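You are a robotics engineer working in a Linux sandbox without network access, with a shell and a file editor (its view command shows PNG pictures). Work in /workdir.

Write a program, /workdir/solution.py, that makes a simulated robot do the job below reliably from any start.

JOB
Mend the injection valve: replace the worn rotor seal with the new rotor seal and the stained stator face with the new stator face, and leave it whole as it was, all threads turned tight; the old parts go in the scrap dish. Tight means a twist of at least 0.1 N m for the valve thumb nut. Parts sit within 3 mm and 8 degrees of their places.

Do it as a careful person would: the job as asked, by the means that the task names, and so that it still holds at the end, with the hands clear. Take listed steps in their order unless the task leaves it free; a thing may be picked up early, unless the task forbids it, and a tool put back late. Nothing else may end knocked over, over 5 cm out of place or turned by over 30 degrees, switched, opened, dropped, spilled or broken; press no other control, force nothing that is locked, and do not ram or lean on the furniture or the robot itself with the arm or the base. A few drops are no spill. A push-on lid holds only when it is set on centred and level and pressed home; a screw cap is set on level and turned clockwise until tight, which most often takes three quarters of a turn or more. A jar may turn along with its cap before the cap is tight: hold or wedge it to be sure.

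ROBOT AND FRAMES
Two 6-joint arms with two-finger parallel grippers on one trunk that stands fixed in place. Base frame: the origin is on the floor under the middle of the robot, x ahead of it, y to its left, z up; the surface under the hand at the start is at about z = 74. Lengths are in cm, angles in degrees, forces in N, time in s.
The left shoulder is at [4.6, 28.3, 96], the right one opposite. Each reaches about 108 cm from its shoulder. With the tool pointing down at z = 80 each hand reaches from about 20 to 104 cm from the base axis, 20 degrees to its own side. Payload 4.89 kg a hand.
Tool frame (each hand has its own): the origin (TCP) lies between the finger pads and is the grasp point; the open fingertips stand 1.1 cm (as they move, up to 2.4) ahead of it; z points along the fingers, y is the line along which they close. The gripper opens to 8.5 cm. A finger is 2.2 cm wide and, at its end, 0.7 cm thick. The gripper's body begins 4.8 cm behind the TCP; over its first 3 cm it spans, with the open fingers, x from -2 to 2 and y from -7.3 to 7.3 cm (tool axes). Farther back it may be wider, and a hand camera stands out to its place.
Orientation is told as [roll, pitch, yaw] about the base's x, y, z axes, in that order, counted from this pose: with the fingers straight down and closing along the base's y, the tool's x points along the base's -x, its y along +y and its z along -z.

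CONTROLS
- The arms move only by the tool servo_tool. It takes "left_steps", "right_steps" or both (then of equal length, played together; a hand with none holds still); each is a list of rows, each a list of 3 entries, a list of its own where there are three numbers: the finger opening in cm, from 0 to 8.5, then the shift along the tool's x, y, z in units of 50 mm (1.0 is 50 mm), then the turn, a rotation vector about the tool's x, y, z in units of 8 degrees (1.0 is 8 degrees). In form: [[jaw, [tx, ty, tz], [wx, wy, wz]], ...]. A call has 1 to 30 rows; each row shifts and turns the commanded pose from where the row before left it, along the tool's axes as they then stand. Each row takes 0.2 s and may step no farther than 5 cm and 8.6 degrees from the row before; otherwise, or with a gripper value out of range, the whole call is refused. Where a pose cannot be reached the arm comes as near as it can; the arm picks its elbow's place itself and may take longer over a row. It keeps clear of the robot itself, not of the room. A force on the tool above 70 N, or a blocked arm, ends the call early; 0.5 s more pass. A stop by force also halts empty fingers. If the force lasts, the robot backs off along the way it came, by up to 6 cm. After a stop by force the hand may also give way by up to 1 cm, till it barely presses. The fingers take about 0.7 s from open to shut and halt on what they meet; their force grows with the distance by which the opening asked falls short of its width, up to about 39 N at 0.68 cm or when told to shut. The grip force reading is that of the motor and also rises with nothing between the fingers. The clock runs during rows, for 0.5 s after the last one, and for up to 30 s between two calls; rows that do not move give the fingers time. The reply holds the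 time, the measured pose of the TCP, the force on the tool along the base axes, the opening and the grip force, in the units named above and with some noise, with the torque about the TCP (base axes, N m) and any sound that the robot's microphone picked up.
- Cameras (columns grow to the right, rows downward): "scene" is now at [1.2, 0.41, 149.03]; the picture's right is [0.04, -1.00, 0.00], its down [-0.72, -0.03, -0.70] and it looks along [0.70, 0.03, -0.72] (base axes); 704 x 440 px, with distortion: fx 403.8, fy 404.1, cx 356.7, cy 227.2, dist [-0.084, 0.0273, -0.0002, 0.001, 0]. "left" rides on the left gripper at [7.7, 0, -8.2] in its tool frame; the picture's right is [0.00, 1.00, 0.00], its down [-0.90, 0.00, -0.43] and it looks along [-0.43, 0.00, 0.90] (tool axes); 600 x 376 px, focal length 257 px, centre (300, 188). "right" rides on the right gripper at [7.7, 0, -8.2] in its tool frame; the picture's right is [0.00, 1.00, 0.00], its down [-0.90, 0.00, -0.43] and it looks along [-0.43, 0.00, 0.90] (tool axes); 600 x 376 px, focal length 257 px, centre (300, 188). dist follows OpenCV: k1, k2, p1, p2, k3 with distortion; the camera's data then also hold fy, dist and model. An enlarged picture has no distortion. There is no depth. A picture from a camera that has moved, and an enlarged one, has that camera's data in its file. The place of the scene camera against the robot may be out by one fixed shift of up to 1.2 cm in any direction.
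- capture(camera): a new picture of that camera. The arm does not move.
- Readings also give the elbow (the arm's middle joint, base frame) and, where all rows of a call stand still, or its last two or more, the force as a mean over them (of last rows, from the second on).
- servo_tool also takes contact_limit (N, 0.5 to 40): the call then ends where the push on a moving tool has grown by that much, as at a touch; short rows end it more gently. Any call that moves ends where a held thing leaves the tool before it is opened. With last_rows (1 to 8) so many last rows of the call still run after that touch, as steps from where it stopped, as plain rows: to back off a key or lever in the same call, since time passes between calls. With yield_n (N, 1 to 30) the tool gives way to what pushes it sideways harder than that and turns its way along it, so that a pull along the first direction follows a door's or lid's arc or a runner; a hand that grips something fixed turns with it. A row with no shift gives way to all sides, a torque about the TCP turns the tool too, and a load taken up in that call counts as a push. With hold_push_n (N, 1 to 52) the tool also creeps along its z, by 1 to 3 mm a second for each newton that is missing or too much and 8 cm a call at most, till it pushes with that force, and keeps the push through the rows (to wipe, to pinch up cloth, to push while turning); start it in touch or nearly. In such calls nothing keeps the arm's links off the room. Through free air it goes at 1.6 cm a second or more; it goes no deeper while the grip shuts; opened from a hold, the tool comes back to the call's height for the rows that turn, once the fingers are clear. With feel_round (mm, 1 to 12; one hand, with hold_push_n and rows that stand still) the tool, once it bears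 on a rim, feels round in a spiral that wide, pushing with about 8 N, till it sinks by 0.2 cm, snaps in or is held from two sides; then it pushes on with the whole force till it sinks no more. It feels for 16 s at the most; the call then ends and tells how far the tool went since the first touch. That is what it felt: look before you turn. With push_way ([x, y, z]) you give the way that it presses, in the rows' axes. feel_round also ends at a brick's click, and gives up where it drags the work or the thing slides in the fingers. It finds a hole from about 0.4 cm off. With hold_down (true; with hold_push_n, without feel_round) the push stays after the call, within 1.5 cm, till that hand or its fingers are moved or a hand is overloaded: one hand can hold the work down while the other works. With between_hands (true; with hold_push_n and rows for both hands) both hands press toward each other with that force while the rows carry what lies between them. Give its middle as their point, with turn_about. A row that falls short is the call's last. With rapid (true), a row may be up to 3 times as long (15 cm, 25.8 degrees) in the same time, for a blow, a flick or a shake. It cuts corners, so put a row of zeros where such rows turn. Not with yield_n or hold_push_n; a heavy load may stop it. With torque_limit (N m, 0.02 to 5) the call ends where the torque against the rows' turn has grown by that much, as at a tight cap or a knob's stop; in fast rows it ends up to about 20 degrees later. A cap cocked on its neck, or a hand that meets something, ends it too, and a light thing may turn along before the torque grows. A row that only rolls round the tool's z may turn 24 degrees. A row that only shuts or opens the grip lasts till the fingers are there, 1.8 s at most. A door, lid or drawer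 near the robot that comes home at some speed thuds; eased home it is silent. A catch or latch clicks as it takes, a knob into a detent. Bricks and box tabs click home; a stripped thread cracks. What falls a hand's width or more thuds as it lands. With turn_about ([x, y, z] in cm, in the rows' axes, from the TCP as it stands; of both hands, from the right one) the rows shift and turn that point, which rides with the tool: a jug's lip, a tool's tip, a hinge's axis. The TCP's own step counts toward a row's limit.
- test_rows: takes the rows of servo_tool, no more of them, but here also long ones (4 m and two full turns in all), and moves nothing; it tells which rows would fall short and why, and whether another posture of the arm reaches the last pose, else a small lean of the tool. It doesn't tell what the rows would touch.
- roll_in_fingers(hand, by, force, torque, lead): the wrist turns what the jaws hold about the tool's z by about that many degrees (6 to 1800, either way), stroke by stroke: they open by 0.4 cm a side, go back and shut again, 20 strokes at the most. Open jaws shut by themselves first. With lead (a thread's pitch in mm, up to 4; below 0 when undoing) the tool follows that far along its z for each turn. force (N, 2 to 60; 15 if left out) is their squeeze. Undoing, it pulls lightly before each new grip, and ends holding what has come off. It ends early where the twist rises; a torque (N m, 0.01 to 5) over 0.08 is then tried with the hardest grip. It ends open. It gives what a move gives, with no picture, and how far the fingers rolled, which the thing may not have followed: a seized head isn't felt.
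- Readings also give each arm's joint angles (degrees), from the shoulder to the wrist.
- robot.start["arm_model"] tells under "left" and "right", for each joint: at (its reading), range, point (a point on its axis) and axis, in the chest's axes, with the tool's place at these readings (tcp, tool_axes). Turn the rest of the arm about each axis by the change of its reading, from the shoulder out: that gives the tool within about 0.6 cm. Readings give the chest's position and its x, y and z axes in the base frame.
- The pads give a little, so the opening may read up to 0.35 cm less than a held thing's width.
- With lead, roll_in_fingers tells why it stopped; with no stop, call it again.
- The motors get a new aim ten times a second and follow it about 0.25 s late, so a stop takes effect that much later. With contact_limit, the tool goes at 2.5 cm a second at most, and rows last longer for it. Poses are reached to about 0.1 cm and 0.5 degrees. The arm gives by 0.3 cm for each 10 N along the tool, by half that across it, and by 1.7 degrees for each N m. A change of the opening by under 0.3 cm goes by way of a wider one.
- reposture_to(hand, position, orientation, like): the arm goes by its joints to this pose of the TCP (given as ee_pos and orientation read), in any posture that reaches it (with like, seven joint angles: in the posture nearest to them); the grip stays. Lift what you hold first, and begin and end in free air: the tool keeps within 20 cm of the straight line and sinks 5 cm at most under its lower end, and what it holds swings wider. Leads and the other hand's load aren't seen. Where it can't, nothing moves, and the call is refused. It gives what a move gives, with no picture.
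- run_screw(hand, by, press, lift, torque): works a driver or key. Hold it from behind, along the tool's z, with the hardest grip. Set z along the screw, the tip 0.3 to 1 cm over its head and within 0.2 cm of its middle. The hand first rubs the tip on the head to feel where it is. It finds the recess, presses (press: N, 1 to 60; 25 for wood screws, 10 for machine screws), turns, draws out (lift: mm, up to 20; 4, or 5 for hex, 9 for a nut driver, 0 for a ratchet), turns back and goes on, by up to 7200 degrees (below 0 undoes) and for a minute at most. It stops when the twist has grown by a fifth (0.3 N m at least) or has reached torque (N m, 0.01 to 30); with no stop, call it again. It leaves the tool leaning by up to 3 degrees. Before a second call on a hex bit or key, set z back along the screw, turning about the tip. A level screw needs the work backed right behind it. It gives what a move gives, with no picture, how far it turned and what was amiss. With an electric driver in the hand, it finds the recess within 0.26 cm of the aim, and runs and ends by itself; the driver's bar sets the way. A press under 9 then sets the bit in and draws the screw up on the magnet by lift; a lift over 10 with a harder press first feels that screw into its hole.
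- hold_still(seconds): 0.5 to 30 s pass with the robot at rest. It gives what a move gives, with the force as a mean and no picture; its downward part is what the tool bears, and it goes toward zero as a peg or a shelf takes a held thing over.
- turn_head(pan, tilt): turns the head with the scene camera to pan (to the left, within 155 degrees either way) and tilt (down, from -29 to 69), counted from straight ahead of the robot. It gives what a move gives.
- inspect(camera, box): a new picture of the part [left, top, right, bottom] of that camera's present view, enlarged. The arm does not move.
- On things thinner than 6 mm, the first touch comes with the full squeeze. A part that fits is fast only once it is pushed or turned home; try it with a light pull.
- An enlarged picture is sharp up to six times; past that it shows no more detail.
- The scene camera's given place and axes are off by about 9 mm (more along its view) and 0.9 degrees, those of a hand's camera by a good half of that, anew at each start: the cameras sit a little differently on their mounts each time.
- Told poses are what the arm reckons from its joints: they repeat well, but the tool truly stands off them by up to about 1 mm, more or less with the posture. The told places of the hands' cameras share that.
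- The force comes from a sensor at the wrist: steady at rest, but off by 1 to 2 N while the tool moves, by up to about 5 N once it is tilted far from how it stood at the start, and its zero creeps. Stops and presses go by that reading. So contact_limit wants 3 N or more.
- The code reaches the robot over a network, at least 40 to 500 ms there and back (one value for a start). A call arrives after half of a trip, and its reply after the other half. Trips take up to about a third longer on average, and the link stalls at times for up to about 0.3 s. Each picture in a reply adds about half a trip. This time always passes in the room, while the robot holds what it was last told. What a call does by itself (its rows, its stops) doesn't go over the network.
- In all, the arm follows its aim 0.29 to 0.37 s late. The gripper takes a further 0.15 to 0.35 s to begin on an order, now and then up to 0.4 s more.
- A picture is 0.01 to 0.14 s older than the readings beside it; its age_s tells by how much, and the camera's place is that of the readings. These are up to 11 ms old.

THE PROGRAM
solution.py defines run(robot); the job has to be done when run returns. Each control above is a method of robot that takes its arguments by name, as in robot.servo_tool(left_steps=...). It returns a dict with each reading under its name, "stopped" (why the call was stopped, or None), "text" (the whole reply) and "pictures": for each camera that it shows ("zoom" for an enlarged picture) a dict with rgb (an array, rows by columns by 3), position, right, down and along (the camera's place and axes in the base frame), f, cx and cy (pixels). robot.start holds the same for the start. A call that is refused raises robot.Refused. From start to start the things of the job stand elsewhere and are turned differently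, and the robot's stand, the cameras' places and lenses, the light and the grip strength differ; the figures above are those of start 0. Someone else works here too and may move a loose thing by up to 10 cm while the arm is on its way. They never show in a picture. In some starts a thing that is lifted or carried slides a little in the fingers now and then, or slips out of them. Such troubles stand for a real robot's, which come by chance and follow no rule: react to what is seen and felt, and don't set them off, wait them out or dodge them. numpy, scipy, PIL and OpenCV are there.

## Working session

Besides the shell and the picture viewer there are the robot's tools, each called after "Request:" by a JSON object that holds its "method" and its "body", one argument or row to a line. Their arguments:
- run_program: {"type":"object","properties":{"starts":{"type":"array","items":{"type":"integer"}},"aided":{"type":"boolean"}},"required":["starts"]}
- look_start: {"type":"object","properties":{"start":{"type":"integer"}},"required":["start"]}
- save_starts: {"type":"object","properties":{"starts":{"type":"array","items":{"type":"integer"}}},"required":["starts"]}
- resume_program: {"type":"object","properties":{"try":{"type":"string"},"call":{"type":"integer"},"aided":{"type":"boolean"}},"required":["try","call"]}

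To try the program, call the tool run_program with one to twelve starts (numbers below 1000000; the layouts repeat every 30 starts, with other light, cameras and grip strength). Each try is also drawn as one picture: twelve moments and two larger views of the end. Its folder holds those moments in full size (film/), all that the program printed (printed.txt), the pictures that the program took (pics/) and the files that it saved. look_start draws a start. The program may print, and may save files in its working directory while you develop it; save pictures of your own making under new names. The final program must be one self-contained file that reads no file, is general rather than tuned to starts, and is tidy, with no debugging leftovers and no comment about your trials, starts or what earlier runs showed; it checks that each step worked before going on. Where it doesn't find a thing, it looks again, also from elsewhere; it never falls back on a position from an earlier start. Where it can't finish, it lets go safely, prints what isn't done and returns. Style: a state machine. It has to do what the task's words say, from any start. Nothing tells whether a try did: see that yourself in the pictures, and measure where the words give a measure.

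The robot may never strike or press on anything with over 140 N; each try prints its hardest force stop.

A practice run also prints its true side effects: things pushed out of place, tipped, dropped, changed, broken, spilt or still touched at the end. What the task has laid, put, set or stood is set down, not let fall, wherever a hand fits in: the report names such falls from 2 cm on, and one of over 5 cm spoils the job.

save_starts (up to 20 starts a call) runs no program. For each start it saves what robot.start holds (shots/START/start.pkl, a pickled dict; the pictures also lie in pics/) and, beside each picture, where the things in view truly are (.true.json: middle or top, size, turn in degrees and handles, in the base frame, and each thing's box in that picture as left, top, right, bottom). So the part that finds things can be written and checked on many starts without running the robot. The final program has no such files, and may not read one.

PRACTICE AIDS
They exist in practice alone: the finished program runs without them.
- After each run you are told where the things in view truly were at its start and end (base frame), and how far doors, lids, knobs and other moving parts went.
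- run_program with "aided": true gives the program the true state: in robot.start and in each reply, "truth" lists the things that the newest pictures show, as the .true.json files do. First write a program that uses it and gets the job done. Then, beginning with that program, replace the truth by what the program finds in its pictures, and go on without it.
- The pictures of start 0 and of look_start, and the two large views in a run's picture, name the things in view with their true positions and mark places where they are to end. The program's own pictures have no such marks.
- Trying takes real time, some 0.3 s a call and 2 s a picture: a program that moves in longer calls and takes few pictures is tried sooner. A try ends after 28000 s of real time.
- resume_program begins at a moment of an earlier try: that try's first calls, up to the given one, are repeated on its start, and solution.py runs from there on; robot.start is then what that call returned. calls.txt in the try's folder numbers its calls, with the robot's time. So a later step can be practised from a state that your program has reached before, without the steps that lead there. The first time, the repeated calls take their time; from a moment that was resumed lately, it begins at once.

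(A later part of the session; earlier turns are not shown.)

```bash
cd /workdir && cat src/c_vision.py
```

```text
# ---------------------------------------------------------------- seeing

class View:
    """A picture with its camera; `fix` corrects the told mount (shift and turn in camera axes)."""

    def __init__(self, picture, fix=None):
        self.picture = picture
        self.image = picture["rgb"].astype(np.float32)
        self.focal = np.array([picture["f"], picture.get("fy", picture["f"])], float)
        self.middle = np.array([picture["cx"], picture["cy"]], float)
        self.dist = np.array(picture.get("dist", np.zeros(5)), float)
        self.correct(np.zeros(6) if fix is None else fix)

    def correct(self, fix):
        told = np.array([self.picture[k] for k in ("right", "down", "along")], float)
        self.eye = np.array(self.picture["position"], float) + fix[:3] @ told
        self.axes = Rotation.from_rotvec(fix[3:]).as_matrix() @ told

    def project(self, points):
        local = (points - self.eye) @ self.axes.T
        flat = local[..., :2] / np.maximum(local[..., 2:], 1e-3)
        if self.dist.any():
            r2 = np.minimum((flat ** 2).sum(-1, keepdims=True), 2.0)
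            flat = flat * (1 + r2 * (self.dist[0] + r2 * self.dist[1]))
        return flat * self.focal + self.middle

    def rays(self, pixels):
        flat = (np.asarray(pixels, float) - self.middle) / self.focal
        if self.dist.any():
            bent = flat
            for _ in range(5):
                r2 = (flat ** 2).sum(-1, keepdims=True)
                flat = bent / (1 + r2 * (self.dist[0] + r2 * self.dist[1]))
        return np.concatenate([flat, np.ones(flat.shape[:-1] + (1,))], -1) @ self.axes

    def on_level(self, pixels, z):
        rays = self.rays(pixels)
        return self.eye + rays * (z - self.eye[2]) / rays[..., 2:]

    def shows(self, points, margin=2):
        pixels = self.project(points)
        size = np.array(self.image.shape[1::-1])
        return ((pixels > margin) & (pixels < size - margin)).all(-1)

    def colours(self, points):
        """Colours at a two-dimensional array of points."""
        pixels = (self.project(points) - 0.5).astype(np.float32)
        return cv2.remap(self.image, pixels[..., 0], pixels[..., 1], cv2.INTER_LINEAR,
                         borderMode=cv2.BORDER_REPLICATE)

    def pixel_size(self, point):
        return float(np.linalg.norm(point - self.eye) / self.focal[0])

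    def flattened(self, plane, half, step):
        """The picture redrawn on the xy plane of a pose, and the point of each new pixel."""
        half = np.broadcast_to(half, 2)
        x, y = np.meshgrid(*(np.arange(-h, h + step / 2, step) for h in half))
        points = plane.place(np.stack([x, y, np.zeros_like(x)], -1))
        return self.colours(points), points


def tones(image):
    """Log R/G, log B/G and log G of each pixel."""
    logs = np.log(image + 2)
    return np.stack([logs[..., 0] - logs[..., 1], logs[..., 2] - logs[..., 1], logs[..., 1]], -1)


def is_blue(image):
    tone = tones(image)
    return (tone[..., 0] < -0.11) & (tone[..., 1] > 0.1) & (image[..., 2] > 25)


def is_red(image):
    return (tones(image)[..., 0] > 0.55) & (image[..., 0] > 1.7 * image[..., 2]) & (image[..., 0] > 35)


def likeness(view, image, shape):
    """How well, from 0 to 1, each pixel of an image taken from the view has the shape's colour."""
    blue = view.image[::4, ::4][is_blue(view.image[::4, ::4])]
    tone = tones(image) - [0, 0, np.log(np.median(blue[:, 1]) if len(blue) > 200 else 90.0)]
    return np.exp(-0.5 * (((tone - shape.colour) / shape.spread) ** 4).sum(-1)).astype(np.float32)


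def top_likeness(view, shape, pose):
    radii = shape.top_radius * np.linspace(0.45, 0.9, 6)
    points = pose.place(radii[:, None, None] * heading(np.arange(0, 360, 6.0)))
    return float(likeness(view, view.colours(points), shape).mean())


def disc_mean(image, radius):
    disc = cv2.getStructuringElement(cv2.MORPH_ELLIPSE, (2 * int(radius) + 1,) * 2).astype(np.float32)
    return cv2.filter2D(image, -1, disc / disc.sum())


def outline(view, mask, z):
    """Middle, direction of the long side and size of the rectangle round a mask, at height z."""
    hull = cv2.convexHull(cv2.findNonZero(mask.astype(np.uint8)))[:, 0] + 0.5
    middle, size, angle = cv2.minAreaRect(view.on_level(hull, z)[:, :2].astype(np.float32))
    angle += 90 * (size[0] < size[1])
    return upright(at_height(middle, z), angle % 180), np.array(sorted(size, reverse=True))


def patches(mask, least):
    """The connected patches of a mask with at least so many pixels, largest first."""
    mask = cv2.morphologyEx(mask.astype(np.uint8), cv2.MORPH_OPEN, np.ones((3, 3), np.uint8))
    _, labels, stats, _ = cv2.connectedComponentsWithStats(mask)
    areas = stats[1:, cv2.CC_STAT_AREA]
    return [labels == k + 1 for k in np.argsort(-areas) if areas[k] >= least]


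def ring_scores(image, radius):
    """For each pixel, the share of a circle round it (radius in pixels) that lies on an edge."""
    smooth = cv2.GaussianBlur(np.sqrt(image + 8), (0, 0), 1.0)
    gx = cv2.Sobel(smooth, cv2.CV_32F, 1, 0, scale=1 / 8)
    gy = cv2.Sobel(smooth, cv2.CV_32F, 0, 1, scale=1 / 8)
    power = (gx * gx + gy * gy).mean(2) + 0.09 ** 2
    n = int(radius + 3)
    x, y = np.meshgrid(np.arange(-n, n + 1.0), np.arange(-n, n + 1.0))
    ring = np.exp(-0.5 * ((np.hypot(x, y) - radius) / 0.8) ** 2)
    ring /= ring.sum()
    twice = 2 * np.arctan2(y, x)
    return (cv2.filter2D((gx * gx - gy * gy).mean(2) / power, -1, ring * np.cos(twice))
            + cv2.filter2D((2 * gx * gy).mean(2) / power, -1, ring * np.sin(twice)))


def peaks(scores, spacing, count):
    scores = scores.copy()
    for _ in range(count):
        row, column = np.unravel_index(scores.argmax(), scores.shape)
        yield (row, column), float(scores[row, column])
        cv2.circle(scores, (int(column), int(row)), int(spacing), -9.0, -1)


def read_spin(view, shape, pose):
    """The pose turned so that the shape's dark marks fall on dark places, and how dark they are."""
    if not shape.marks:
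        return pose, 0.0
    angles = np.arange(0, 360, 2.0)
    radii = shape.mark_circle + shape.mark_size * np.linspace(-0.7, 0.7, 11)
    points = pose.place(radii[:, None, None] * heading(angles))
    light = shape.mark_shade * np.log(view.colours(points).mean(2) + 5)
    if shape.thin_marks:
        dark = np.minimum(light[0], light[-1]) - cv2.blur(light, (1, 3)).min(0)
    else:
        wide = np.tile(light.mean(0), (1, 3))
        dark = (cv2.morphologyEx(wide, cv2.MORPH_CLOSE, np.ones((1, 45), np.uint8)) - wide)[0, 180:360]
    dark = np.clip(dark, -0.1, 0.5)
    pattern = np.zeros(180)
    for mark in shape.marks:
        pattern[np.abs(wrap(angles - mark)) <= shape.mark_span / 2] = 1
    pattern = pattern / pattern.sum() - (1 - pattern) / (1 - pattern).sum()
    match = np.array([dark @ np.roll(pattern, k) for k in range(int(shape.period / 2))])
    k = int(match.argmax())
    before, after = match[k - 1], match[(k + 1) % len(match)]
    k += 0.5 * (after - before) / max(2 * match[k] - before - after, 1e-6)
    return Pose(pose.p, pose.R @ turn(UP, wrap(2 * k, shape.period))), float(match.max())


def find_edges(view, shape, pose, reach):
    """Pixels of the edges nearest to the shape's circles, with the circle of each."""
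    pixels, owners, asked = [], [], 0
    blur = max(view.pixel_size(pose.p), 0.012)
    for circle in shape.circles:
        x, y, z, radius, kind, _ = circle
        span = min(reach, 0.6 * radius) + blur
        offsets = np.linspace(-span, span, 33)
        count = int(np.clip(40 * np.sqrt(radius), 16, 72))
        outward = heading(np.arange(3 * count) * 120.0 / count)
        grid = [x, y, z] + outward[:, None] * (radius + offsets)[None, :, None]
        strip = view.colours(pose.place(grid)).reshape(count, 3, 33, 3).mean(1)
        strip = cv2.GaussianBlur(np.sqrt(strip + 8), (0, 0), sigmaX=blur * 16 / span, sigmaY=0.01)
        slope = np.gradient(strip, axis=1) * 16 / span * blur
        if kind == DARK_SPOT:
            strength = slope.mean(2)
        elif kind == DARK_ARCS:
            strength = np.gradient(slope.mean(2), axis=1) * 32 / span * blur
            strength[np.abs(wrap(np.arange(count) * 360 / count, shape.period)) > 0.4 * shape.mark_span] = 0
        else:
            strength = np.sqrt((slope ** 2).mean(2))
        crest = (strength[:, 1:-1] >= strength[:, :-2]) & (strength[:, 1:-1] > strength[:, 2:])
        liked = crest * strength[:, 1:-1] * np.exp(-(offsets[1:-1] / span) ** 2)
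        if kind == BEVEL and reach < 0.1:
            liked = (liked > np.maximum(0.25, 0.15 * liked.max(1, keepdims=True))) * (2 - offsets[1:-1] / span)
        best, rows = liked.argmax(1) + 1, np.arange(count)
        a, b, c = (strength[rows, best + k] for k in (-1, 0, 1))
        shift = offsets[best] + span / 16 * 0.5 * (c - a) / np.maximum(2 * b - a - c, 1e-6)
        points = pose.place([x, y, z] + outward[1::3] * (radius + shift)[:, None])
        good = (liked.max(1) > 0.13) & view.shows(points)
        pixels.append(view.project(points[good]))
        owners.append(np.tile(circle, (good.sum(), 1)))
        asked += count * (0.4 if kind == DARK_ARCS else 1)
    return np.concatenate(pixels), np.concatenate(owners), asked


def edge_misses(view, pixels, owners, pose):
    """How far each edge pixel lies from its circle, in the circle's plane."""
    eye, rays = (view.eye - pose.p) @ pose.R, view.rays(pixels) @ pose.R
    points = eye + rays * ((owners[:, 2] - eye[2]) / rays[:, 2])[:, None]
    return np.linalg.norm(points[:, :2] - owners[:, :2], axis=1) - owners[:, 3]


def nudged(pose, change):
    return Pose(pose.p + change[:3], Rotation.from_rotvec(change[3:] / 3).as_matrix() @ pose.R)


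def fit_shape(view, shape, pose, freedoms):
    """Fit the shape's circles to the picture, moving it along the given six-vectors only.

    Returns the pose and the share of its circles that was seen.
    """
    freedoms = np.array(freedoms, float)
    grain = max(0.6 * view.pixel_size(pose.p), 0.012)
    share = 0.0
    for reach in (0.25, 0.14, 0.07, 0.05):
        pixels, owners, asked = find_edges(view, shape, pose, reach)
        if len(pixels) < 12:
            return pose, 0.0

        def misses(x, start=pose):
            miss = edge_misses(view, pixels, owners, nudged(start, x @ freedoms))
            return np.concatenate([miss * owners[:, 5], 0.02 * x])

        fit = least_squares(misses, np.zeros(len(freedoms)), loss="cauchy",
                            f_scale=max(grain, reach / 6), max_nfev=25)
        pose = nudged(pose, fit.x @ freedoms)
        share = np.sum(np.abs(edge_misses(view, pixels, owners, pose)) < 2.5 * grain) / asked
    return pose, float(share)


SLIDE = np.eye(6)[[0, 1, 5]]
LEVEL = np.eye(6)[[0, 1, 2, 5]]
LOOSE = np.eye(6)


def spot(view, shape, guess, half, rises=(0.0,), freedoms=SLIDE):
    """Search round a guessed pose, in its plane and at some rises over it, for the shape's top.

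    Returns (pose, share seen, darkness of the marks) of the likeliest places, best first.
    """
    step = max(shape.top_radius / 30, 0.04, 0.8 * view.pixel_size(guess.p))
    border = int(shape.top_radius / step)
    found = []
    for rise in rises:
        plane = Pose(guess.p + rise * guess.R[:, 2], guess.R)
        image, points = view.flattened(plane, np.add(half, shape.top_radius), step)
        inner = np.s_[border:-border, border:-border]
        scores = ring_scores(image, shape.top_radius / step)[inner]
        scores[~view.shows(points[inner])] = -1
        for pixel, score in peaks(scores, 0.3 * border, 4):
            pose, dark = read_spin(view, shape, Pose(points[inner][pixel], guess.R))
            found.append((score + dark, pose))
    fits = []
    for _, pose in sorted(found, key=lambda item: -item[0])[:3]:
        pose, share = fit_shape(view, shape, pose, freedoms)
        turned, dark = read_spin(view, shape, pose)
        fits.append((turned if shape.thin_marks else pose, share, dark))
    return sorted(fits, key=lambda fit: -(fit[1] + fit[2]))


def sightings(view, shape, area, half, allowed):
    """Rough places of a loose part within a level area, as (score, point), best first."""
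    step = 0.14
    image, points = view.flattened(area, half, step)
    like = likeness(view, image, shape)
    radius = shape.radius / step
    inside = disc_mean(like, 0.9 * radius)
    around = (disc_mean(like, 2.2 * radius) * 2.2 ** 2 - disc_mean(like, 1.6 * radius) * 1.6 ** 2) / 2.28
    ring = ring_scores(image, shape.top_radius / step)
    scores = inside - 0.7 * np.clip(around, 0, 1) + ring * np.minimum(1, 3 * inside)
    scores[~(view.shows(points) & allowed(points))] = -1
    return [(score, points[pixel]) for pixel, score in peaks(scores, 2 * radius, 3) if score > 0.55]


def calibrate(views, shape, poses, z):
    """The camera's true mount, and the pose of a level shape at height z, from several views."""
    edges = [find_edges(view, shape, pose, 0.05)[:2] for view, pose in zip(views, poses)]
    start = upright(at_height(np.mean([pose.p for pose in poses], 0), z), poses[0].spin)
    turned = [turn(UP, shape.period * round((pose.spin - start.spin) / shape.period)) for pose in poses]

    def misses(x):
        pose = nudged(start, x[6:] @ SLIDE)
        parts = [0.01 * x[:3], 1.0 * x[3:6]]
        for view, (pixels, owners), half_turn in zip(views, edges, turned):
            view.correct(x[:6])
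            parts.append(edge_misses(view, pixels, owners, Pose(pose.p, pose.R @ half_turn)) * owners[:, 5])
        return np.concatenate(parts)

    x = np.zeros(9)
    for scale in (1.0, 0.1, 0.02):
        fit = least_squares(misses, x, loss="cauchy", f_scale=scale, x_scale=[1] * 3 + [0.05] * 3 + [1] * 3)
        x = fit.x
    return x[:6], nudged(start, x[6:] @ SLIDE), float(np.median(np.abs(fit.fun)))
```

```bash
cd /workdir && cat src/d_arm.py src/e_room.py
```

```text
# ---------------------------------------------------------------- the arms

class Setback(Exception):
    """A step did not work; the state machine decides what to do about it."""


class Dropped(Setback):
    """The held part has left the fingers."""


class Hopeless(Exception):
    """The job cannot be finished."""


FINGERS_DOWN = np.diag([-1.0, 1.0, -1.0])
STILL = [0.0, 0.0, 0.0]
WRIST_RANGE = 160.0
OPEN = 8.5


def tool_down(point, yaw):
    return Pose(np.array(point, float), turn(UP, yaw) @ FINGERS_DOWN)


def yaw_of(tool):
    return bearing(tool.R[:, 1]) - 90


def raised(pose, height):
    return Pose(pose.p + height * UP, pose.R)


def fingertip(opening):
    """How far the fingertips stand ahead of the TCP; they swing on links as they close."""
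    return 5.715 * np.sqrt(1 - (opening / 11.43 - 0.092) ** 2) - 3.24


def between(a, b, share):
    lean = Rotation.from_matrix(a.R.T @ b.R).as_rotvec()
    return Pose(a.p + share * (b.p - a.p), a.R @ Rotation.from_rotvec(share * lean).as_matrix())


def angle_between(a, b):
    return float(np.degrees(Rotation.from_matrix(a.R.T @ b.R).magnitude()))


class Arm:
    """One arm with its gripper and hand camera."""

    def __init__(self, robot, side):
        self.robot, self.side, self.reading = robot, side, robot.start
        self.aim = self.tool            # the commanded pose, from which rows count
        self.jaw = OPEN
        self.load = None                # the part in the fingers
        self.fix = np.zeros(6)          # correction of the camera's mount
        self.valve = None               # the valve's pose as this arm reckons it
        self.lens = robot.start["pictures"][side]
        self.mount = self.tool.inverse() @ self.camera_of(self.lens)
        self.parked = False
        self.read_model(robot.start)

    def read_model(self, start):
        model = start["arm_model"][self.side]
        chest = Pose(np.array(start["chest position"]), np.array(start["chest axes"]).T)
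        points, tcp = chest.place(model["point"]), chest.place(model["tcp"])
        across = chest.R @ model["axis"][1]
        upper, fore, hand = (v - (v @ across) * across for v in
                             (points[3] - points[1], points[4] - points[3], tcp - points[4]))
        self.base = points[0]
        self.length = np.linalg.norm(upper) + np.linalg.norm(fore) - 0.4
        self.hand_ahead, self.hand_drop = np.hypot(*hand[:2]), -hand[2]
        self.offset = (tcp - self.base) @ heading(bearing(hand) + 90)

    def plane(self, point):
        """Direction of the arm's upright plane when the tool points down at this place."""
        return bearing(point - self.base) - np.degrees(np.arcsin(self.offset / apart(point, self.base)))

    def ceiling(self, point):
        """Greatest height that the TCP reaches here."""
        out = np.sqrt(apart(point, self.base) ** 2 - self.offset ** 2) - self.hand_ahead
        return self.base[2] - self.hand_drop + np.sqrt(self.length ** 2 - out ** 2) if out < self.length else 0.0

    def wrist(self, tool):
        return wrap(yaw_of(tool) - self.plane(tool.p))

    def reaches(self, tool):
        return tool.p[2] <= self.ceiling(tool.p) and abs(self.wrist(tool)) <= WRIST_RANGE

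    def within_reach(self, point):
        """The point, drawn toward the shoulder as far as needed."""
        point = np.array(point, float)
        while point[2] > self.ceiling(point):
            point -= 0.5 * heading(bearing(point - self.base))
        return point

    # readings

    def read(self, name):
        return np.array(self.reading[f"{self.side}_{name}"], float)

    @property
    def tool(self):
        turned = Rotation.from_euler("xyz", self.read("orientation"), degrees=True).as_matrix()
        return Pose(self.read("ee_pos"), turned @ FINGERS_DOWN)

    @property
    def opening(self):
        return float(self.read("grip_width"))

    @property
    def force(self):
        return self.read("contact_force")

    # moving

    def play(self, rows, **limits):
        """Run rows; True if they were stopped early."""
        self.parked = False
        for first in range(0, len(rows), 30):
            self.reading = self.robot.servo_tool(**{f"{self.side}_steps": rows[first:first + 30]}, **limits)
            trace(self, rows[first:first + 30], limits)  #DBG
            stopped = self.reading["stopped"]
            if stopped or "out of reach" in self.reading["text"]:
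                self.aim = self.tool
                stopped = stopped or "out of reach"
            if self.load and self.opening < 2 * self.load.shape.radius - 0.8:
                self.aim = self.tool
                raise Dropped(f"the {self.load.name} slipped out")
            if stopped:
                return True
        return False

    def rows_to(self, goal, step):
        start = self.aim
        swing = self.wrist(goal) + self.plane(goal.p) - self.wrist(start) - self.plane(start.p)
        unswung = Pose(goal.p, turn(UP, -swing) @ goal.R)
        count = int(max(np.linalg.norm(goal.p - start.p) / step,
                        (abs(swing) + angle_between(start, unswung)) / 8.3)) + 1
        rows = []
        for k in range(1, count + 1):
            pose = between(start, unswung, k / count)
            pose.R = turn(UP, swing * k / count) @ pose.R
            change = self.aim.inverse() @ pose
            rows.append([self.jaw, list(change.p / 5),
                         list(Rotation.from_matrix(change.R).as_rotvec(degrees=True) / 8)])
            self.aim = pose
        return rows

    def roll_rows(self, degrees, step=23.5):
        """Rows that roll the tool about its z; seen from above, positive is clockwise."""
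        count = int(abs(degrees) / step) + 1
        self.aim = Pose(self.aim.p, self.aim.R @ turn(UP, degrees))
        return [[self.jaw, STILL, [0.0, 0.0, degrees / count / 8]]] * count

    def jaw_rows(self, opening, count=1):
        self.jaw = float(np.clip(opening, 0, OPEN))
        return [[self.jaw, STILL, STILL]] * count

    def move(self, goal, step=3.0):
        """A straight move through free air."""
        if self.play(self.rows_to(goal, step)):
            raise Setback(f"the {self.side} arm was stopped: {self.reading['stopped'] or 'out of reach'}")
        far = np.linalg.norm(self.tool.p - self.aim.p) > 0.4 or angle_between(self.tool, self.aim) > 1.5
        self.aim = between(self.aim, self.tool, 0.7 if far else 0.25)

    def feel(self, goal, limit, step=0.5):
        """A straight move that ends at a touch; True if it touched."""
        return self.play(self.rows_to(goal, step), contact_limit=limit)

    def settle(self, goal, tolerance=0.04):
        """Come to the pose as exactly as the arm can."""
        self.move(goal, 1.5)
        for _ in range(5):
            if apart(self.tool.p, goal.p) < tolerance and angle_between(self.tool, goal) < 0.5:
                break
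            self.aim = between(self.aim, self.tool, 0.4)
            self.move(goal)

    def travel(self, goal, height, opening=None):
        """Up to a safe height, across, and down to the goal."""
        here = self.aim
        out = at_height(here.p, max(here.p[2], min(height, self.ceiling(here.p))))
        over = at_height(goal.p, max(goal.p[2], min(height, self.ceiling(goal.p))))
        if out[2] - here.p[2] > 0.3:
            self.move(Pose(out, here.R))
        if opening is not None:
            self.jaw = float(min(opening, OPEN))
        swing = self.wrist(goal) - self.wrist(here)
        spare = abs(swing) - 8 * apart(out, over) / 3
        if spare > 20 and here.R[2, 2] < -0.99:
            self.play(self.roll_rows(-np.sign(swing) * spare))
        self.move(Pose(over, goal.R))
        if over[2] - goal.p[2] > 0.05:
            self.move(goal)

    def set_jaw(self, opening):
        self.play(self.jaw_rows(opening))

    def let_go(self, slack=1.0):
        opening = self.opening + slack
        self.load = None
        self.set_jaw(opening)

    # looking

    @staticmethod
    def camera_of(picture):
        return Pose(np.array(picture["position"], float),
                    np.array([picture[k] for k in ("right", "down", "along")], float).T)

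    def capture(self):
        return View(pictured(self.robot.capture(camera=self.side))["pictures"][self.side], self.fix)

    def zoom(self, point, half):
        """An enlarged view of the surroundings of a point."""
        camera = self.tool @ self.mount
        now = dict(self.lens, position=camera.p, **dict(zip(("right", "down", "along"), camera.R.T)))
        return enlarged(self.robot, self.side, View(now, self.fix), point, half, self.fix)

    def tool_in(self, view):
        return self.camera_of(view.picture) @ self.mount.inverse()


def enlarged(robot, camera, whole, point, half, fix=None):
    """Enlarge the part of a camera's whole view that shows a disc round the point."""
    pixels = whole.project(point + half * heading(np.arange(0, 360, 30.0)))
    size = np.array(whole.image.shape[1::-1], float)
    low, high = pixels.min(0), pixels.max(0)
    extent = size * np.clip(((high - low) / size).max(), 0.2, 1.0)
    corner = np.clip((low + high - extent) / 2, 0, size - extent)
    box = [int(v) for v in (*corner, *(corner + extent))]
    return View(pictured(robot.inspect(camera=camera, box=box))["pictures"]["zoom"], fix)


# ---------------------------------------------------------------- room to move

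@dataclass
class Block:
    """An upright obstacle: a rectangle with rounded corners (a disc if it has no size) and its top."""
    pose: Pose
    top: float
    half: tuple = (0.0, 0.0)
    rounding: float = 0.0

    def level_distance(self, points):
        outside = np.abs(((points - self.pose.p) @ self.pose.R)[..., :2]) - self.half
        return (np.linalg.norm(np.maximum(outside, 0), axis=-1) + np.minimum(outside.max(-1), 0)
                - self.rounding)

    def distance(self, points):
        """Distance to it; room overhead counts three times, since heights are well known."""
        return np.maximum(self.level_distance(points), 3 * (points[..., 2] - self.top))


def walls(pose, size, thickness, top):
    x, y = (np.array(size) - thickness) / 2
    return ([Block(pose @ upright([s * x, 0, 0]), top, (thickness / 2, y)) for s in (-1, 1)]
            + [Block(pose @ upright([0, s * y, 0]), top, (x, thickness / 2)) for s in (-1, 1)])


def hand_points(opening):
    """Points on the fingers, body, camera and wrist, in the tool's frame."""
    tip, inner = fingertip(opening), opening / 2
    points = []
    for back, half_x, outer in ((0, 1.1, 0.8), (1, 1.1, 1.6), (2.2, 1.3, 2.1), (3.5, 1.7, 3.0), (5, 2.0, 3.5)):
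        points += [(x, s * (inner + y), tip - back) for s in (-1, 1) for x in (-half_x, 0, half_x)
                   for y in (0, outer / 2, outer)]
    points += [(x, y, z) for z in (-4.8, -7.8) for x in (-2, 2) for y in np.linspace(-7.3, 7.3, 9)]
    points += [(x, y, z) for z in (-6.0, -10.0) for x in (5, 7.7, 10.4) for y in (-2.5, 0, 2.5)]
    for radius, z in ((4.5, -8), (4.8, -12), (6.5, -16), (7.0, -22)):
        points += list(radius * heading(np.arange(0, 360, 30.0)) + z * UP)
    return np.array(points, float)


def clearance(tool, opening, blocks):
    points = tool.place(hand_points(opening))
    return min(float(block.distance(points).min()) for block in blocks)
```

```bash
cd /workdir && cat src/f_job.py
```

```text
# ---------------------------------------------------------------- the job

TIGHT = 0.2             # twist to which the nuts are turned, N m
STROKE = 300.0
GRASP_SLACK = 1.6       # how much wider than a part the fingers come down over it
TRIES = 12              # setbacks allowed on one step


def grasp_height(shape):
    """Height of the TCP over the top of an upright part that it holds."""
    return shape.finger_gap + fingertip(2 * shape.radius) - shape.height


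class Mender:
    """The state machine. Each state is a method that returns the next state."""

    def __init__(self, robot):
        self.robot = robot
        self.left, self.right = self.arms = [Arm(robot, side) for side in ("left", "right")]
        self.arm = self.part = self.goal = None
        self.valve = self.tray = self.dish = self.scene = None
        self.scene_fix = np.zeros(6)
        self.floor = TABLE_HEIGHT + TRAY_THICKNESS
        self.setbacks = {}

        face_seat = upright([0, 0, -STATOR.height])
        seal_seat = upright([0, 0, BODY_TOP + NEW_SEAL.height])
        self.nuts = [Part(f"{which} thumb nut", NUT, upright([side * STUD_OFFSET, 0, NUT.height]), "valve")
                     for which, side in (("first", 1), ("second", -1))]
        self.stator = Part("stator", STATOR, upright([0, 0, 0]), "valve")
        self.old_face = Part("stained stator face", OLD_FACE, face_seat, "valve")
        self.old_seal = Part("worn rotor seal", OLD_SEAL, seal_seat, "valve")
        self.new_seal = Part("new rotor seal", NEW_SEAL, seal_seat, "loose")
        self.new_face = Part("new stator face", NEW_FACE, face_seat, "loose")
        self.parts = [*self.nuts, self.stator, self.old_face, self.old_seal, self.new_seal, self.new_face]
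        self.steps = ([(part, "loose") for part in (*self.nuts, self.stator)]
                      + [(part, "dish") for part in (self.old_face, self.old_seal)]
                      + [(part, "valve") for part in (self.new_seal, self.new_face, self.stator, *self.nuts)])

    def run(self):
        state = self.survey
        while state:
            log("STATE", state.__name__, self.part and self.part.name, self.arm and self.arm.side)  #DBG
            try:
                state = state()
            except (Setback, self.robot.Refused) as trouble:
                state = self.after_setback(trouble)
            except Hopeless as trouble:
                state = self.give_up(trouble)

    # ------------------------------------------------------------ what is where

    @property
    def cruise(self):
        """TCP height at which the hand and its load clear the valve."""
        return self.floor - TRAY_FLOOR + NUT.height + 3.6

    def seat_of(self, part, arm):
        return arm.valve @ part.seat

    def ground(self, point):
        """Height of what a part lying here rests on."""
        if Block(self.valve, 0, np.divide(PLATE_SIZE, 2)).level_distance(point) < 0:
            return self.valve.p[2] + PLATE_TOP
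        if Block(self.dish, 0, np.divide(DISH_SIZE, 2)).level_distance(point) < 0:
            return self.floor + DISH_FLOOR
        if Block(self.tray, 0, np.divide(TRAY_SIZE, 2)).level_distance(point) < 0:
            return self.floor
        return self.floor - TRAY_THICKNESS

    def blocks(self, but=None):
        """Everything that the hand must keep clear of."""
        z = self.valve.p[2]
        blocks = [Block(self.valve, z + NUT.height, rounding=3.1),
                  Block(self.valve, z + COLLAR_TOP, rounding=4.0),
                  Block(self.valve, z + PLATE_TOP, np.divide(PLATE_SIZE, 2))]
        blocks += walls(self.dish, DISH_SIZE, 0.8, self.floor + DISH_RIM)
        blocks += walls(self.tray, TRAY_SIZE, 0.6, self.floor + 0.4)
        for behind in (1.5, 4.0, 6.5, 9.0, 11.5, 14.0):     # the leaflet leans back behind the tray
            blocks.append(Block(self.tray @ upright([0, -(TRAY_SIZE[1] / 2 + behind + 10), 0]),
                                self.floor + 1.8 * behind + 2, (35, 10)))
        for part in self.parts:
            if part is not but and part.where in ("loose", "dish") and part.pose:
                blocks.append(Block(part.pose, part.pose.p[2], rounding=part.shape.radius))
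        return blocks

    def on_bench(self, points, margin=12.0):
        """Whether points lie on or near the tray, and in front of the leaflet."""
        local = (points - self.tray.p) @ self.tray.R
        return ((np.abs(local[..., 0]) < TRAY_SIZE[0] / 2 + margin)
                & (local[..., 1] < TRAY_SIZE[1] / 2 + margin) & (local[..., 1] > -TRAY_SIZE[1] / 2 - 1))

    def behind_valve(self, view, points):
        """Whether the valve's column stands between the camera and these points."""
        rays = points - view.eye
        top = max((self.valve.p[2] + NUT.height + 0.3 - view.eye[2]) / rays[..., 2].mean(), 0)
        along = ((self.valve.p - view.eye)[:2] * rays[..., :2]).sum(-1) / (rays[..., :2] ** 2).sum(-1)
        nearest = view.eye + np.clip(along, top, 1)[..., None] * rays
        return np.linalg.norm((nearest - self.valve.p)[..., :2], axis=-1) < 3.5

    # ------------------------------------------------------------ shared moves

    def park(self, arm):
        if not arm.parked:
            arm.travel(tool_down([42, np.copysign(45, arm.base[1]), 103], 0), self.cruise, OPEN)
            arm.parked = True

    def use(self, arm):
        """Make this the working arm, with the other one out of the way."""
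        for other in self.arms:
            if other is not arm:
                self.park(other)
        self.arm = arm
        return arm

    def serves(self, arm, place, part):
        """Whether the arm can work at the valve, at the dish or at a point of the bench."""
        if isinstance(place, str):
            if place == "loose":
                return True
            if place == "valve":
                return arm.ceiling(self.seat_of(part, arm).p) >= self.cruise
            return arm.ceiling(self.dish_spot(part)) >= self.floor + 9
        return arm.ceiling(place) >= self.floor + 7

    def choose_arm(self, part, goal):
        """An arm that reaches the part, and its goal too if there is one that does."""
        source = "valve" if part.where == "valve" else part.pose.p
        able = [arm for arm in self.arms if self.serves(arm, source, part)]
        if not able:
            raise Hopeless(f"the {part.name} is out of reach")
        return max(able, key=lambda arm: (self.serves(arm, goal, part),
                                          arm.ceiling(self.valve.p) + 4 * (arm is self.arm)))

    def best_tool(self, arm, point, opening, part, yaws=None, liked=None):
        """The pose at this point, fingers down, with the most room round the hand."""
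        blocks = self.blocks(part)
        liked = arm.plane(point) if liked is None else liked
        tools = [tool_down(point, yaw) for yaw in (np.arange(0, 360, 10.0) if yaws is None else yaws)]
        rated = [(min(clearance(tool, opening, blocks), 1.5), tool) for tool in tools if arm.reaches(tool)]
        if not rated:
            return -9.0, None
        return max(rated, key=lambda item: item[0] - 0.002 * abs(wrap(yaw_of(item[1]) - liked)))

    def scene_view(self, point, half):
        return enlarged(self.robot, "scene", View(self.scene, self.scene_fix), point, half, self.scene_fix)

    def tray_views(self):
        return [self.scene_view(self.tray.place([side * 17, 0, 0]), 23) for side in (1, -1)]

    def look_for(self, arm, shape, guess, half, freedoms=SLIDE, rises=(0.0,)):
        """The shape's pose near a guess in a new picture of the hand's camera, or None."""
        view = arm.zoom(guess.p, shape.radius + half + 0.3)
        for pose, share, marks in spot(view, shape, guess, half, rises, freedoms):
            like = top_likeness(view, shape, pose)
            log("  look", np.round(pose.p, 2), "off", np.round(pose.p - guess.p, 2), "spin %.1f tilt %.1f share %.2f marks %.2f like %.2f" % (pose.spin, pose.tilt, share, marks, like))  #DBG
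            if share > 0.42 and like > 0.45 and (marks > 0.12 or not shape.marks or shape.mark_shade < 0):
                return pose
        return None

    def seated(self, arm, part):
        """The part's pose if the camera shows it in its place on the valve, else None."""
        seat = self.seat_of(part, arm)
        pose = self.look_for(arm, part.shape, seat, 0.8, LOOSE if part.shape.radius > 2 else SLIDE)
        if pose and apart(pose.p, seat.p) < 0.22 and abs(pose.p[2] - seat.p[2]) < 0.2 and pose.tilt < 3:
            return pose
        return None

    def grasp(self, arm, part, pose):
        """Shut the fingers on the part and make sure that it is between them."""
        arm.set_jaw(0)
        if abs(arm.opening - 2 * part.shape.radius + 0.08) > 0.3:
            found = arm.opening
            arm.set_jaw(2 * part.shape.radius + GRASP_SLACK)
            raise Setback(f"the fingers shut to {found:.1f} cm on the {part.name}")
        part.grip = arm.tool.inverse() @ pose
        part.grip.p[1] = 0.0
        arm.load = part

    # ------------------------------------------------------------ states: finding the job

    def survey(self):
        """Find tray, valve and dish with the scene camera."""
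        for arm in self.arms:
            self.park(arm)
        pan, tilt = self.robot.start["head pan, tilt"]
        for pan_by, tilt_by in ((0, 0), (-pan, 0), (20, 3), (-20, 3), (0, 12), (0, -12)):
            if pan_by or tilt_by:
                self.robot.turn_head(pan=pan + pan_by, tilt=tilt + tilt_by)
            self.scene = pictured(self.robot.capture(camera="scene"))["pictures"]["scene"]
            if self.find_bench():
                return self.calibrate_hands
        raise Hopeless("the valve, its tray and the scrap dish were not all found")

    def find_bench(self):
        whole = View(self.scene)
        outlines = [outline(whole, patch, self.floor) for patch in patches(is_blue(whole.image), 3000)]
        trays = [pose for pose, size in outlines if np.abs(size - TRAY_SIZE).max() < 7]
        if not trays:
            return False
        self.tray = trays[0]
        valves, dishes = [], []
        for view in [self.scene_view(self.tray.p, 18)] + self.tray_views():
            dishes += self.dishes_in(view)
        view = self.scene_view(self.tray.p, 36)
        level = upright(at_height(self.tray.p, self.floor - TRAY_FLOOR + NUT.height), self.tray.spin)
        for _, nut in sightings(view, NUT, level, np.divide(TRAY_SIZE, 2), self.on_bench):
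            guess = upright(nut - NUT.height * UP)
            valves += spot(self.scene_view(guess.p, 6), STATOR, guess, 3.5, (-1.0, 0.0, 1.0))[:1]
        log("  bench", self.tray.p, self.tray.spin, [(v[0].p, v[0].spin, v[1:]) for v in valves], [d.p for d in dishes])  #DBG
        valves = [found for found in valves if found[1] > 0.45 and found[2] > 0.1]
        if not valves or not dishes:
            return False
        pose = max(valves, key=lambda found: found[1] + found[2])[0]
        eye = whole.eye
        point = eye + (pose.p - eye) * (self.floor - TRAY_FLOOR - eye[2]) / (pose.p[2] - eye[2])
        self.valve, self.dish = upright(point, pose.spin % 180), dishes[0]
        return True

    def dishes_in(self, view):
        found = [outline(view, patch, self.floor + DISH_RIM - 0.3) for patch in patches(is_red(view.image), 1500)]
        return [pose for pose, size in found if np.abs(size - DISH_SIZE).max() < 1.8]

    def calibrate_hands(self):
        """Find each hand camera's true mount, and with it the valve's exact pose."""
        for arm in sorted(self.arms, key=lambda arm: arm.ceiling(self.valve.p)):
            if arm.valve is None:
                self.calibrate_hand(self.use(arm))
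        return self.next_step

    def calibrate_hand(self, arm):
        valve, views, poses = self.valve, [], []
        along = arm.plane(valve.p)
        for ahead, aside, rise, wrist in ((-2, 0, 10, 0), (-1, 4, 6.5, 0), (-1, -4, 6.5, 0), (0, 0, 5.5, -90),
                                          (0, 0, 7.5, -155), (0, 0, 5.5, 0), (0, 0, 5.5, 100)):
            point = arm.within_reach(valve.p + turn(UP, along) @ [ahead, aside, rise])
            arm.travel(tool_down(point, arm.plane(point) + wrist), self.cruise, OPEN)
            half = 2.0 if poses else 4.5
            view = arm.zoom(valve.p, STATOR.radius + half)
            pose, share, marks = spot(view, STATOR, valve, half, np.arange(-2.4, 2.5, 0.6), LOOSE)[0]
            log("  calib", np.round(pose.p, 2), "%.1f %.1f %.2f %.2f" % (pose.spin, pose.tilt, share, marks))  #DBG
            if share > 0.65 and marks > 0.12 and pose.tilt < 6:
                if not poses:
                    valve = upright(at_height(pose.p, valve.p[2]), pose.spin % 180)
                views.append(view)
                poses.append(pose)
        if len(views) < 5:
            raise Setback(f"the {arm.side} camera did not see the stator well")
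        fix, valve, miss = calibrate(views, STATOR, poses, valve.p[2])
        if miss > 0.03:
            raise Setback(f"the views of the {arm.side} camera do not agree")
        if arm.ceiling(valve.p) > self.cruise + 0.5:
            fix, valve, _ = calibrate(views, STATOR, poses, self.feel_height(arm, valve))
        arm.fix, arm.valve = fix, upright(valve.p, valve.spin % 180)
        log("  fix", np.round(fix[:3], 2), np.round(np.degrees(fix[3:]), 2), np.round(valve.p, 2), valve.spin, miss)  #DBG
        self.adopt(arm.valve)

    def feel_height(self, arm, valve):
        """Height of the stator's top, from a touch of the shut fingers on a nut."""
        top = min((valve.place(nut.seat.p) for nut in self.nuts), key=lambda p: apart(p, arm.base))
        touch = tool_down(top + fingertip(0) * UP, yaw_of(arm.aim))
        arm.travel(raised(touch, 1.2), self.cruise, 0)
        if not arm.feel(raised(touch, -1.2), 3, 0.1):
            raise Setback("no thumb nut was felt")
        z = arm.tool.p[2] - fingertip(0) - NUT.height
        arm.move(raised(arm.aim, 1.2))
        return z

    def adopt(self, valve):
        """Take over the valve's exact pose, and shift what the scene camera showed along with it."""
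        shift = valve.p - self.valve.p
        self.scene_fix[:3] += Arm.camera_of(self.scene).R.T @ shift
        self.tray, self.dish = (Pose(pose.p + shift, pose.R) for pose in (self.tray, self.dish))
        self.valve, self.floor = valve, valve.p[2] + TRAY_FLOOR

    # ------------------------------------------------------------ states: deciding

    def next_step(self):
        while self.steps and self.steps[0][0].where == self.steps[0][1]:
            self.steps.pop(0)
        if not self.steps:
            return self.finish
        self.part, self.goal = self.steps[0]
        if self.part.where == "hand":
            return self.deliver
        if self.part.where != "valve":
            return self.pick_up if self.part.pose else self.search
        self.use(self.choose_arm(self.part, self.goal))
< truncated lines 289-324 >
...s stud")
        rise = 0.0
        arm.settle(self.over_nut(arm, nut, -STROKE / 2, 2.0))
        if arm.feel(self.over_nut(arm, nut, -STROKE / 2, rise), 8):
            raise Setback(f"the fingers met something at the {nut.name}")
        for _ in range(16):
            self.grasp(arm, nut, raised(self.seat_of(nut, arm), rise))
            arm.play(arm.roll_rows(-STROKE))
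            rise += NUT_PITCH * STROKE / 360
            before = arm.tool.p[2]
            arm.play(arm.rows_to(raised(arm.aim, 0.55), 0.3) + arm.jaw_rows(0, 2))
            if arm.tool.p[2] - before > 0.33:
                break
            arm.load = None
            arm.play(arm.rows_to(self.over_nut(arm, nut, STROKE / 2, rise), 0.6))
            arm.play(arm.jaw_rows(2 * NUT.radius + 0.9) + arm.roll_rows(STROKE))
        else:
            raise Hopeless(f"the {nut.name} does not come off")
        nut.where = "hand"
        arm.move(Pose(at_height(arm.aim.p, self.cruise), arm.aim.R), 0.5)
        return self.deliver

    def stud_free_yaws(self, arm, part):
        """The seal sits between the studs, so the fingers must close across them."""
        if part.shape.radius > STUD_OFFSET:
            return None
        return [arm.valve.spin, arm.valve.spin + 180]

    def lift_off(self):
        """Take the topmost part and draw it up off the studs."""
        arm, part = self.arm, self.part
        if self.goal == "dish" and part is self.old_face:
            self.look_at_dish()
        seat, opening = self.seat_of(part, arm), 2 * part.shape.radius + GRASP_SLACK
        yaws = self.stud_free_yaws(arm, part) or [arm.valve.spin - 90]
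        tool = min((tool_down(seat.p + grasp_height(part.shape) * UP, yaw) for yaw in yaws),
                   key=lambda tool: abs(arm.wrist(tool)))
        arm.travel(Pose(at_height(tool.p, self.cruise), tool.R), self.cruise, opening)
        pose = self.seated(arm, part)
        if not pose:
            raise Setback(f"the {part.name} is not seen on the valve")
        if part is self.old_seal:
            self.new_seal.seat = upright(part.seat.p, pose.spin - arm.valve.spin)
        arm.settle(raised(tool, part.shape.height + 0.3))
        if arm.feel(tool, 8):
            raise Setback(f"the fingers met something at the {part.name}")
        self.grasp(arm, part, upright(seat.p, pose.spin if part is self.old_seal else seat.spin))
        part.where = "hand"
        if arm.feel(Pose(at_height(arm.aim.p, self.cruise), arm.aim.R), 20):
            raise Setback(f"the {part.name} sticks")
        return self.deliver

    # ------------------------------------------------------------ states: setting down

    def holding(self, part, point, yaw):
        """The tool pose, at this yaw, that has the held part level with its top at the point."""
        spin = (tool_down(point, yaw) @ part.grip).spin
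        return upright(point, spin) @ part.grip.inverse()

    def set_down(self, arm, part, point, yaw):
        """Lower the held part until it stands with its top at the point, and let go."""
        tool = self.holding(part, point, yaw)
        arm.travel(raised(tool, 3.0), self.cruise)
        touched = arm.feel(raised(tool, 0.5), 5) or arm.feel(raised(tool, -0.9), 3, 0.12)
        if not touched or arm.tool.p[2] > tool.p[2] + 0.9:
            arm.move(raised(tool, 3.0))
            raise Setback(f"the {part.name} did not come to stand")
        part.pose = upright(point, (arm.tool @ part.grip).spin)
        part.where = "loose"
        arm.let_go()
        arm.move(raised(arm.aim, min(6.0, arm.ceiling(arm.aim.p) - arm.aim.p[2])))

    def lay_aside(self):
        """Stand the held part on a clear piece of the tray."""
        arm, part = self.arm, self.part
        shape, step = part.shape, 0.5
        clear = False
        for view in [arm.capture()] + self.tray_views():
            image, points = view.flattened(self.tray, np.divide(TRAY_SIZE, 2), step)
            clear |= is_blue(image) & view.shows(points)
        clear = cv2.morphologyEx(clear.astype(np.uint8), cv2.MORPH_CLOSE, np.ones((2, 2), np.uint8))
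        for block in self.blocks(part):
            clear[block.level_distance(points) < 0] = 0
        room = cv2.distanceTransform(np.pad(clear, 1), cv2.DIST_L2, 5)[1:-1, 1:-1] * step - shape.radius
        away = np.linalg.norm((points - self.valve.p)[..., :2], axis=-1)
        behind = np.maximum(0, (points - self.valve.p)[..., 0])
        merit = 6 * np.minimum(room, 3.5) - away - 2 * behind
        takers = [other for other in self.arms if self.serves(other, self.goal, part)]
        for pixel, _ in peaks(np.where(room > 1.0, merit, -999).astype(np.float32) + 200, 2, 400):
            point = at_height(points[pixel], self.floor + shape.height)
            if room[pixel] <= 1.0:
                break
            if all(self.serves(other, point + 3 * heading(bearing(point - other.base)), part)
                   for other in ([arm] if arm in takers else [arm] + takers[:1])):
                space, tool = self.best_tool(arm, point + grasp_height(shape) * UP, 2 * shape.radius + GRASP_SLACK,
                                             part, liked=yaw_of(arm.aim))
                if space > 0.8:
                    self.set_down(arm, part, point, yaw_of(tool))
                    return self.next_step
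        raise Setback(f"no room for the {part.name}")

    def look_at_dish(self):
        arm = self.use(max(self.arms, key=lambda arm: arm.ceiling(self.dish.p)))
        point = arm.within_reach(at_height(self.dish.p, self.cruise + 2))
        arm.travel(tool_down(point, arm.plane(point)), self.cruise, OPEN)
        found = self.dishes_in(arm.capture()) or [pose for view in self.tray_views() for pose in self.dishes_in(view)]
        if not found:
            raise Setback("the scrap dish is not seen")
        log("  dish", found[0].p, found[0].spin, "was", self.dish.p)  #DBG
        self.dish = found[0]

    def dish_spot(self, part):
        along = -1.4 if part is self.old_face else 4.0
        return at_height(self.dish.place([along, 0, 0]), self.floor + DISH_FLOOR + part.shape.height)

    def discard(self):
        """Set the old part down in the scrap dish."""
        arm, part = self.arm, self.part
        point = self.dish_spot(part)
        space, tool = self.best_tool(arm, point + grasp_height(part.shape) * UP, 2 * part.shape.radius + 1.0,
                                     part, liked=yaw_of(arm.aim))
        log("  space", space)  #DBG
        self.set_down(arm, part, point, yaw_of(tool))
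        self.look_for(arm, part.shape, part.pose, 1.5)
        part.where = "dish"
        return self.next_step

    # ------------------------------------------------------------ states: fetching

    def search(self):
        """Look over the bench for a loose part, from the head and then from the hands."""
        part = self.part
        area = upright(at_height(self.tray.p, self.floor + part.shape.height), self.tray.spin)

        def best_in(view):
            found = sightings(view, part.shape, area, np.divide(TRAY_SIZE, 2) + 12,
                              lambda points: self.on_bench(points) & ~self.behind_valve(view, points))
            log("  sightings", [(round(s, 2), np.round(p, 1)) for s, p in found])  #DBG
            return found

        found = [item for view in self.tray_views() for item in best_in(view)]
        for along, across in ((14, 0), (-14, 0), (20, 10), (-20, 10), (0, -6)):
            if found and max(score for score, _ in found) > 1.4:
                break
            point = at_height(self.tray.place([along, across, 0]), self.cruise + 8)
            arm = self.use(max(self.arms, key=lambda arm: arm.ceiling(point)))
            arm.travel(tool_down(arm.within_reach(point), 0), self.cruise, OPEN)
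            found += best_in(arm.capture())
        if not found:
            raise Setback(f"the {part.name} is not seen")
        part.pose = upright(max(found, key=lambda item: item[0])[1])
        return self.pick_up

    def pick_up(self):
        """Look at a loose part from close by, and take it."""
        part, shape = self.part, self.part.shape
        arm = self.use(self.choose_arm(part, self.goal))
        opening = 2 * shape.radius + GRASP_SLACK
        pose = upright(at_height(part.pose.p, self.ground(part.pose.p) + shape.height), part.pose.spin)
        tool = None
        for attempt in range(4):
            yaws = None
            if shape is NEW_SEAL and attempt:
                turned = pose.spin - part.seat.spin
                yaws = [turned + 60 * k + slack for k in range(6) for slack in (0, -8, 8, -15, 15)]
            point = pose.p + grasp_height(shape) * UP
            if attempt == 1 or tool is None:
                liked = None if tool is None else yaw_of(tool)
                space, tool = self.best_tool(arm, point, opening, part, yaws, liked)
                log("  space", space, tool and yaw_of(tool))  #DBG
                if tool is None:
                    raise Setback(f"the {part.name} is out of reach")
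            tool = Pose(point, tool.R)
            hover = raised(tool, min(shape.height + 3.5, arm.ceiling(point) - point[2]))
            if attempt and angle_between(arm.aim, hover) < 1 and apart(arm.aim.p, hover.p) < 0.25:
                break
            near = clearance(hover, OPEN + 6, self.blocks(part)) > 4 and apart(arm.aim.p, hover.p) < 5
            arm.travel(hover if attempt else raised(hover, 0 if space > 1.4 else 3),
                       hover.p[2] if near else self.cruise, opening)
            pose = self.look_for(arm, shape, pose, 1.5 if attempt else 3.5)
            if pose is None:
                part.pose = None
                raise Setback(f"the {part.name} is not where it was")
            part.pose = pose
        arm.settle(raised(tool, shape.height))
        if arm.feel(tool, 6):
            arm.move(hover)
            raise Setback(f"the fingers met something at the {part.name}")
        self.grasp(arm, part, pose)
        part.where = "hand"
        return self.deliver

    # ------------------------------------------------------------ states: building up

    def measure_grip(self, arm, part):
        """See how the part sits in the fingers now."""
        shape = part.shape
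        view = arm.zoom((arm.tool @ part.grip).p, shape.radius + 1.0)
        tool = arm.tool_in(view)
        guess = tool @ part.grip
        for name, freedoms in (("loose", LOOSE), ("slide", SLIDE)):  #DBG
            pose, share, marks = spot(view, shape, guess, 0.8, (0.0,), freedoms)[0]  #DBG
            log("  grip", name, np.round((tool.inverse() @ pose).p - part.grip.p, 2), "spin %.1f tilt %.1f share %.2f marks %.2f" % (wrap(pose.spin - guess.spin, shape.period), pose.tilt, share, marks))  #DBG
        pose, share, marks = spot(view, shape, guess, 0.8, (0.0,), LOOSE if shape.radius > 2 else SLIDE)[0]
        if share < 0.42:
            raise Setback(f"the {part.name} is not seen well in the fingers")
        spin = guess.spin + wrap(pose.spin - guess.spin, shape.period) if shape.marks else guess.spin
        pose.R = pose.R @ turn(UP, spin - pose.spin)
        part.grip = tool.inverse() @ pose

    def fit(self):
        """Bring the held part over its studs or peg and lower it into its place."""
        arm, part, shape = self.arm, self.part, self.part.shape
        seat = self.seat_of(part, arm)
        if shape is NUT:
            seat = upright(seat.p, (self.over_nut(arm, part, STROKE / 2, 0) @ part.grip).spin)
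        else:
            seats = [seat @ upright(STILL, spin) for spin in np.arange(0, 360, shape.period)]
            seats = [s for s in seats if arm.reaches(s @ part.grip.inverse())]
            if shape is NEW_SEAL:
                seat = min(seats, key=lambda s: abs(wrap(yaw_of(s @ part.grip.inverse()) - arm.valve.spin, 180)))
            else:
                seat = seats[0]
        mouth = arm.valve.p[2] + (PEG_TIP if shape is NEW_SEAL else STUD_TIP) + shape.height - seat.p[2]
        above = arm.valve.p[2] + STUD_TIP + shape.height - seat.p[2] + 0.5
        arm.travel(raised(seat @ part.grip.inverse(), above), self.cruise)
        self.measure_grip(arm, part)
        tool = seat @ part.grip.inverse()
        if shape is NEW_SEAL:
            arm.settle(raised(tool, above))
            if arm.feel(raised(tool, mouth + 0.6), 5):
                raise Setback(f"the {part.name} met a stud")
        arm.settle(raised(tool, mouth + 0.3))
        if shape is NUT:
            return self.screw_on
        arm.feel(raised(tool, mouth - 0.5), 6, 0.1) or arm.feel(raised(tool, 0.5), 10, 0.35) or arm.feel(raised(tool, -0.5), 6, 0.12)
        left = (arm.tool @ part.grip).p[2] - seat.p[2]
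        log("  fit left", left)  #DBG
        if left > 0.25:
            arm.move(raised(tool, above))
            raise Setback(f"the {part.name} stopped {left:.1f} cm short of its place")
        arm.let_go()
        arm.move(Pose(at_height(arm.aim.p, self.cruise), arm.aim.R), 2.0)
        if not self.seated(arm, part):
            raise Hopeless(f"the {part.name} is not seen in its place")
        part.where = "valve"
        return self.next_step

    def screw_on(self):
        """Set the nut on its stud and turn it clockwise until it is tight."""
        arm, nut = self.arm, self.part
        seat = self.seat_of(nut, arm)
        arm.feel(raised(arm.aim, -1.8), 4, 0.1)
        rise = (arm.tool @ nut.grip).p[2] - seat.p[2]
        log("  nut rise", rise)  #DBG
        if rise > 1.0:
            arm.move(raised(arm.aim, 1.0))
            raise Setback(f"the {nut.name} did not go onto its stud")
        for stroke in range(12):
            arm.play(arm.rows_to(raised(arm.aim, -0.12), 0.3))
            stopped = arm.play(arm.roll_rows(STROKE, 23.5 if rise > 0.2 else 8), torque_limit=0.12)
            log("  screw", stroke, rise, stopped, arm.read("moment"))  #DBG
            if stopped:
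                break
            rise -= NUT_PITCH * STROKE / 360
            arm.load = None
            arm.play(arm.jaw_rows(2 * NUT.radius + 0.9) + arm.roll_rows(-STROKE))
            arm.settle(self.over_nut(arm, nut, STROKE / 2, rise), 0.06)
            self.grasp(arm, nut, raised(seat, rise))
            arm.zoom(seat.p, 3)  #DBG
        for k in range(6):  #DBG
            arm.play(arm.roll_rows(3, 1) + arm.jaw_rows(0, 3), torque_limit=0.1)  #DBG
            if abs(arm.read("moment")[2]) > TIGHT: break  #DBG
        arm.let_go(0.9)
        arm.move(Pose(at_height(arm.aim.p, self.cruise), arm.aim.R), 2.0)
        self.seated(arm, nut)
        nut.where = "valve"
        return self.next_step

    # ------------------------------------------------------------ states: ending

    def finish(self):
        for arm in self.arms:
            self.park(arm)
        print("The valve is mended.")

    def give_up(self, trouble):
        print("Not finished:", trouble)
        log("GIVE UP", trouble)  #DBG


def run(robot):
    Mender(robot).run()
```

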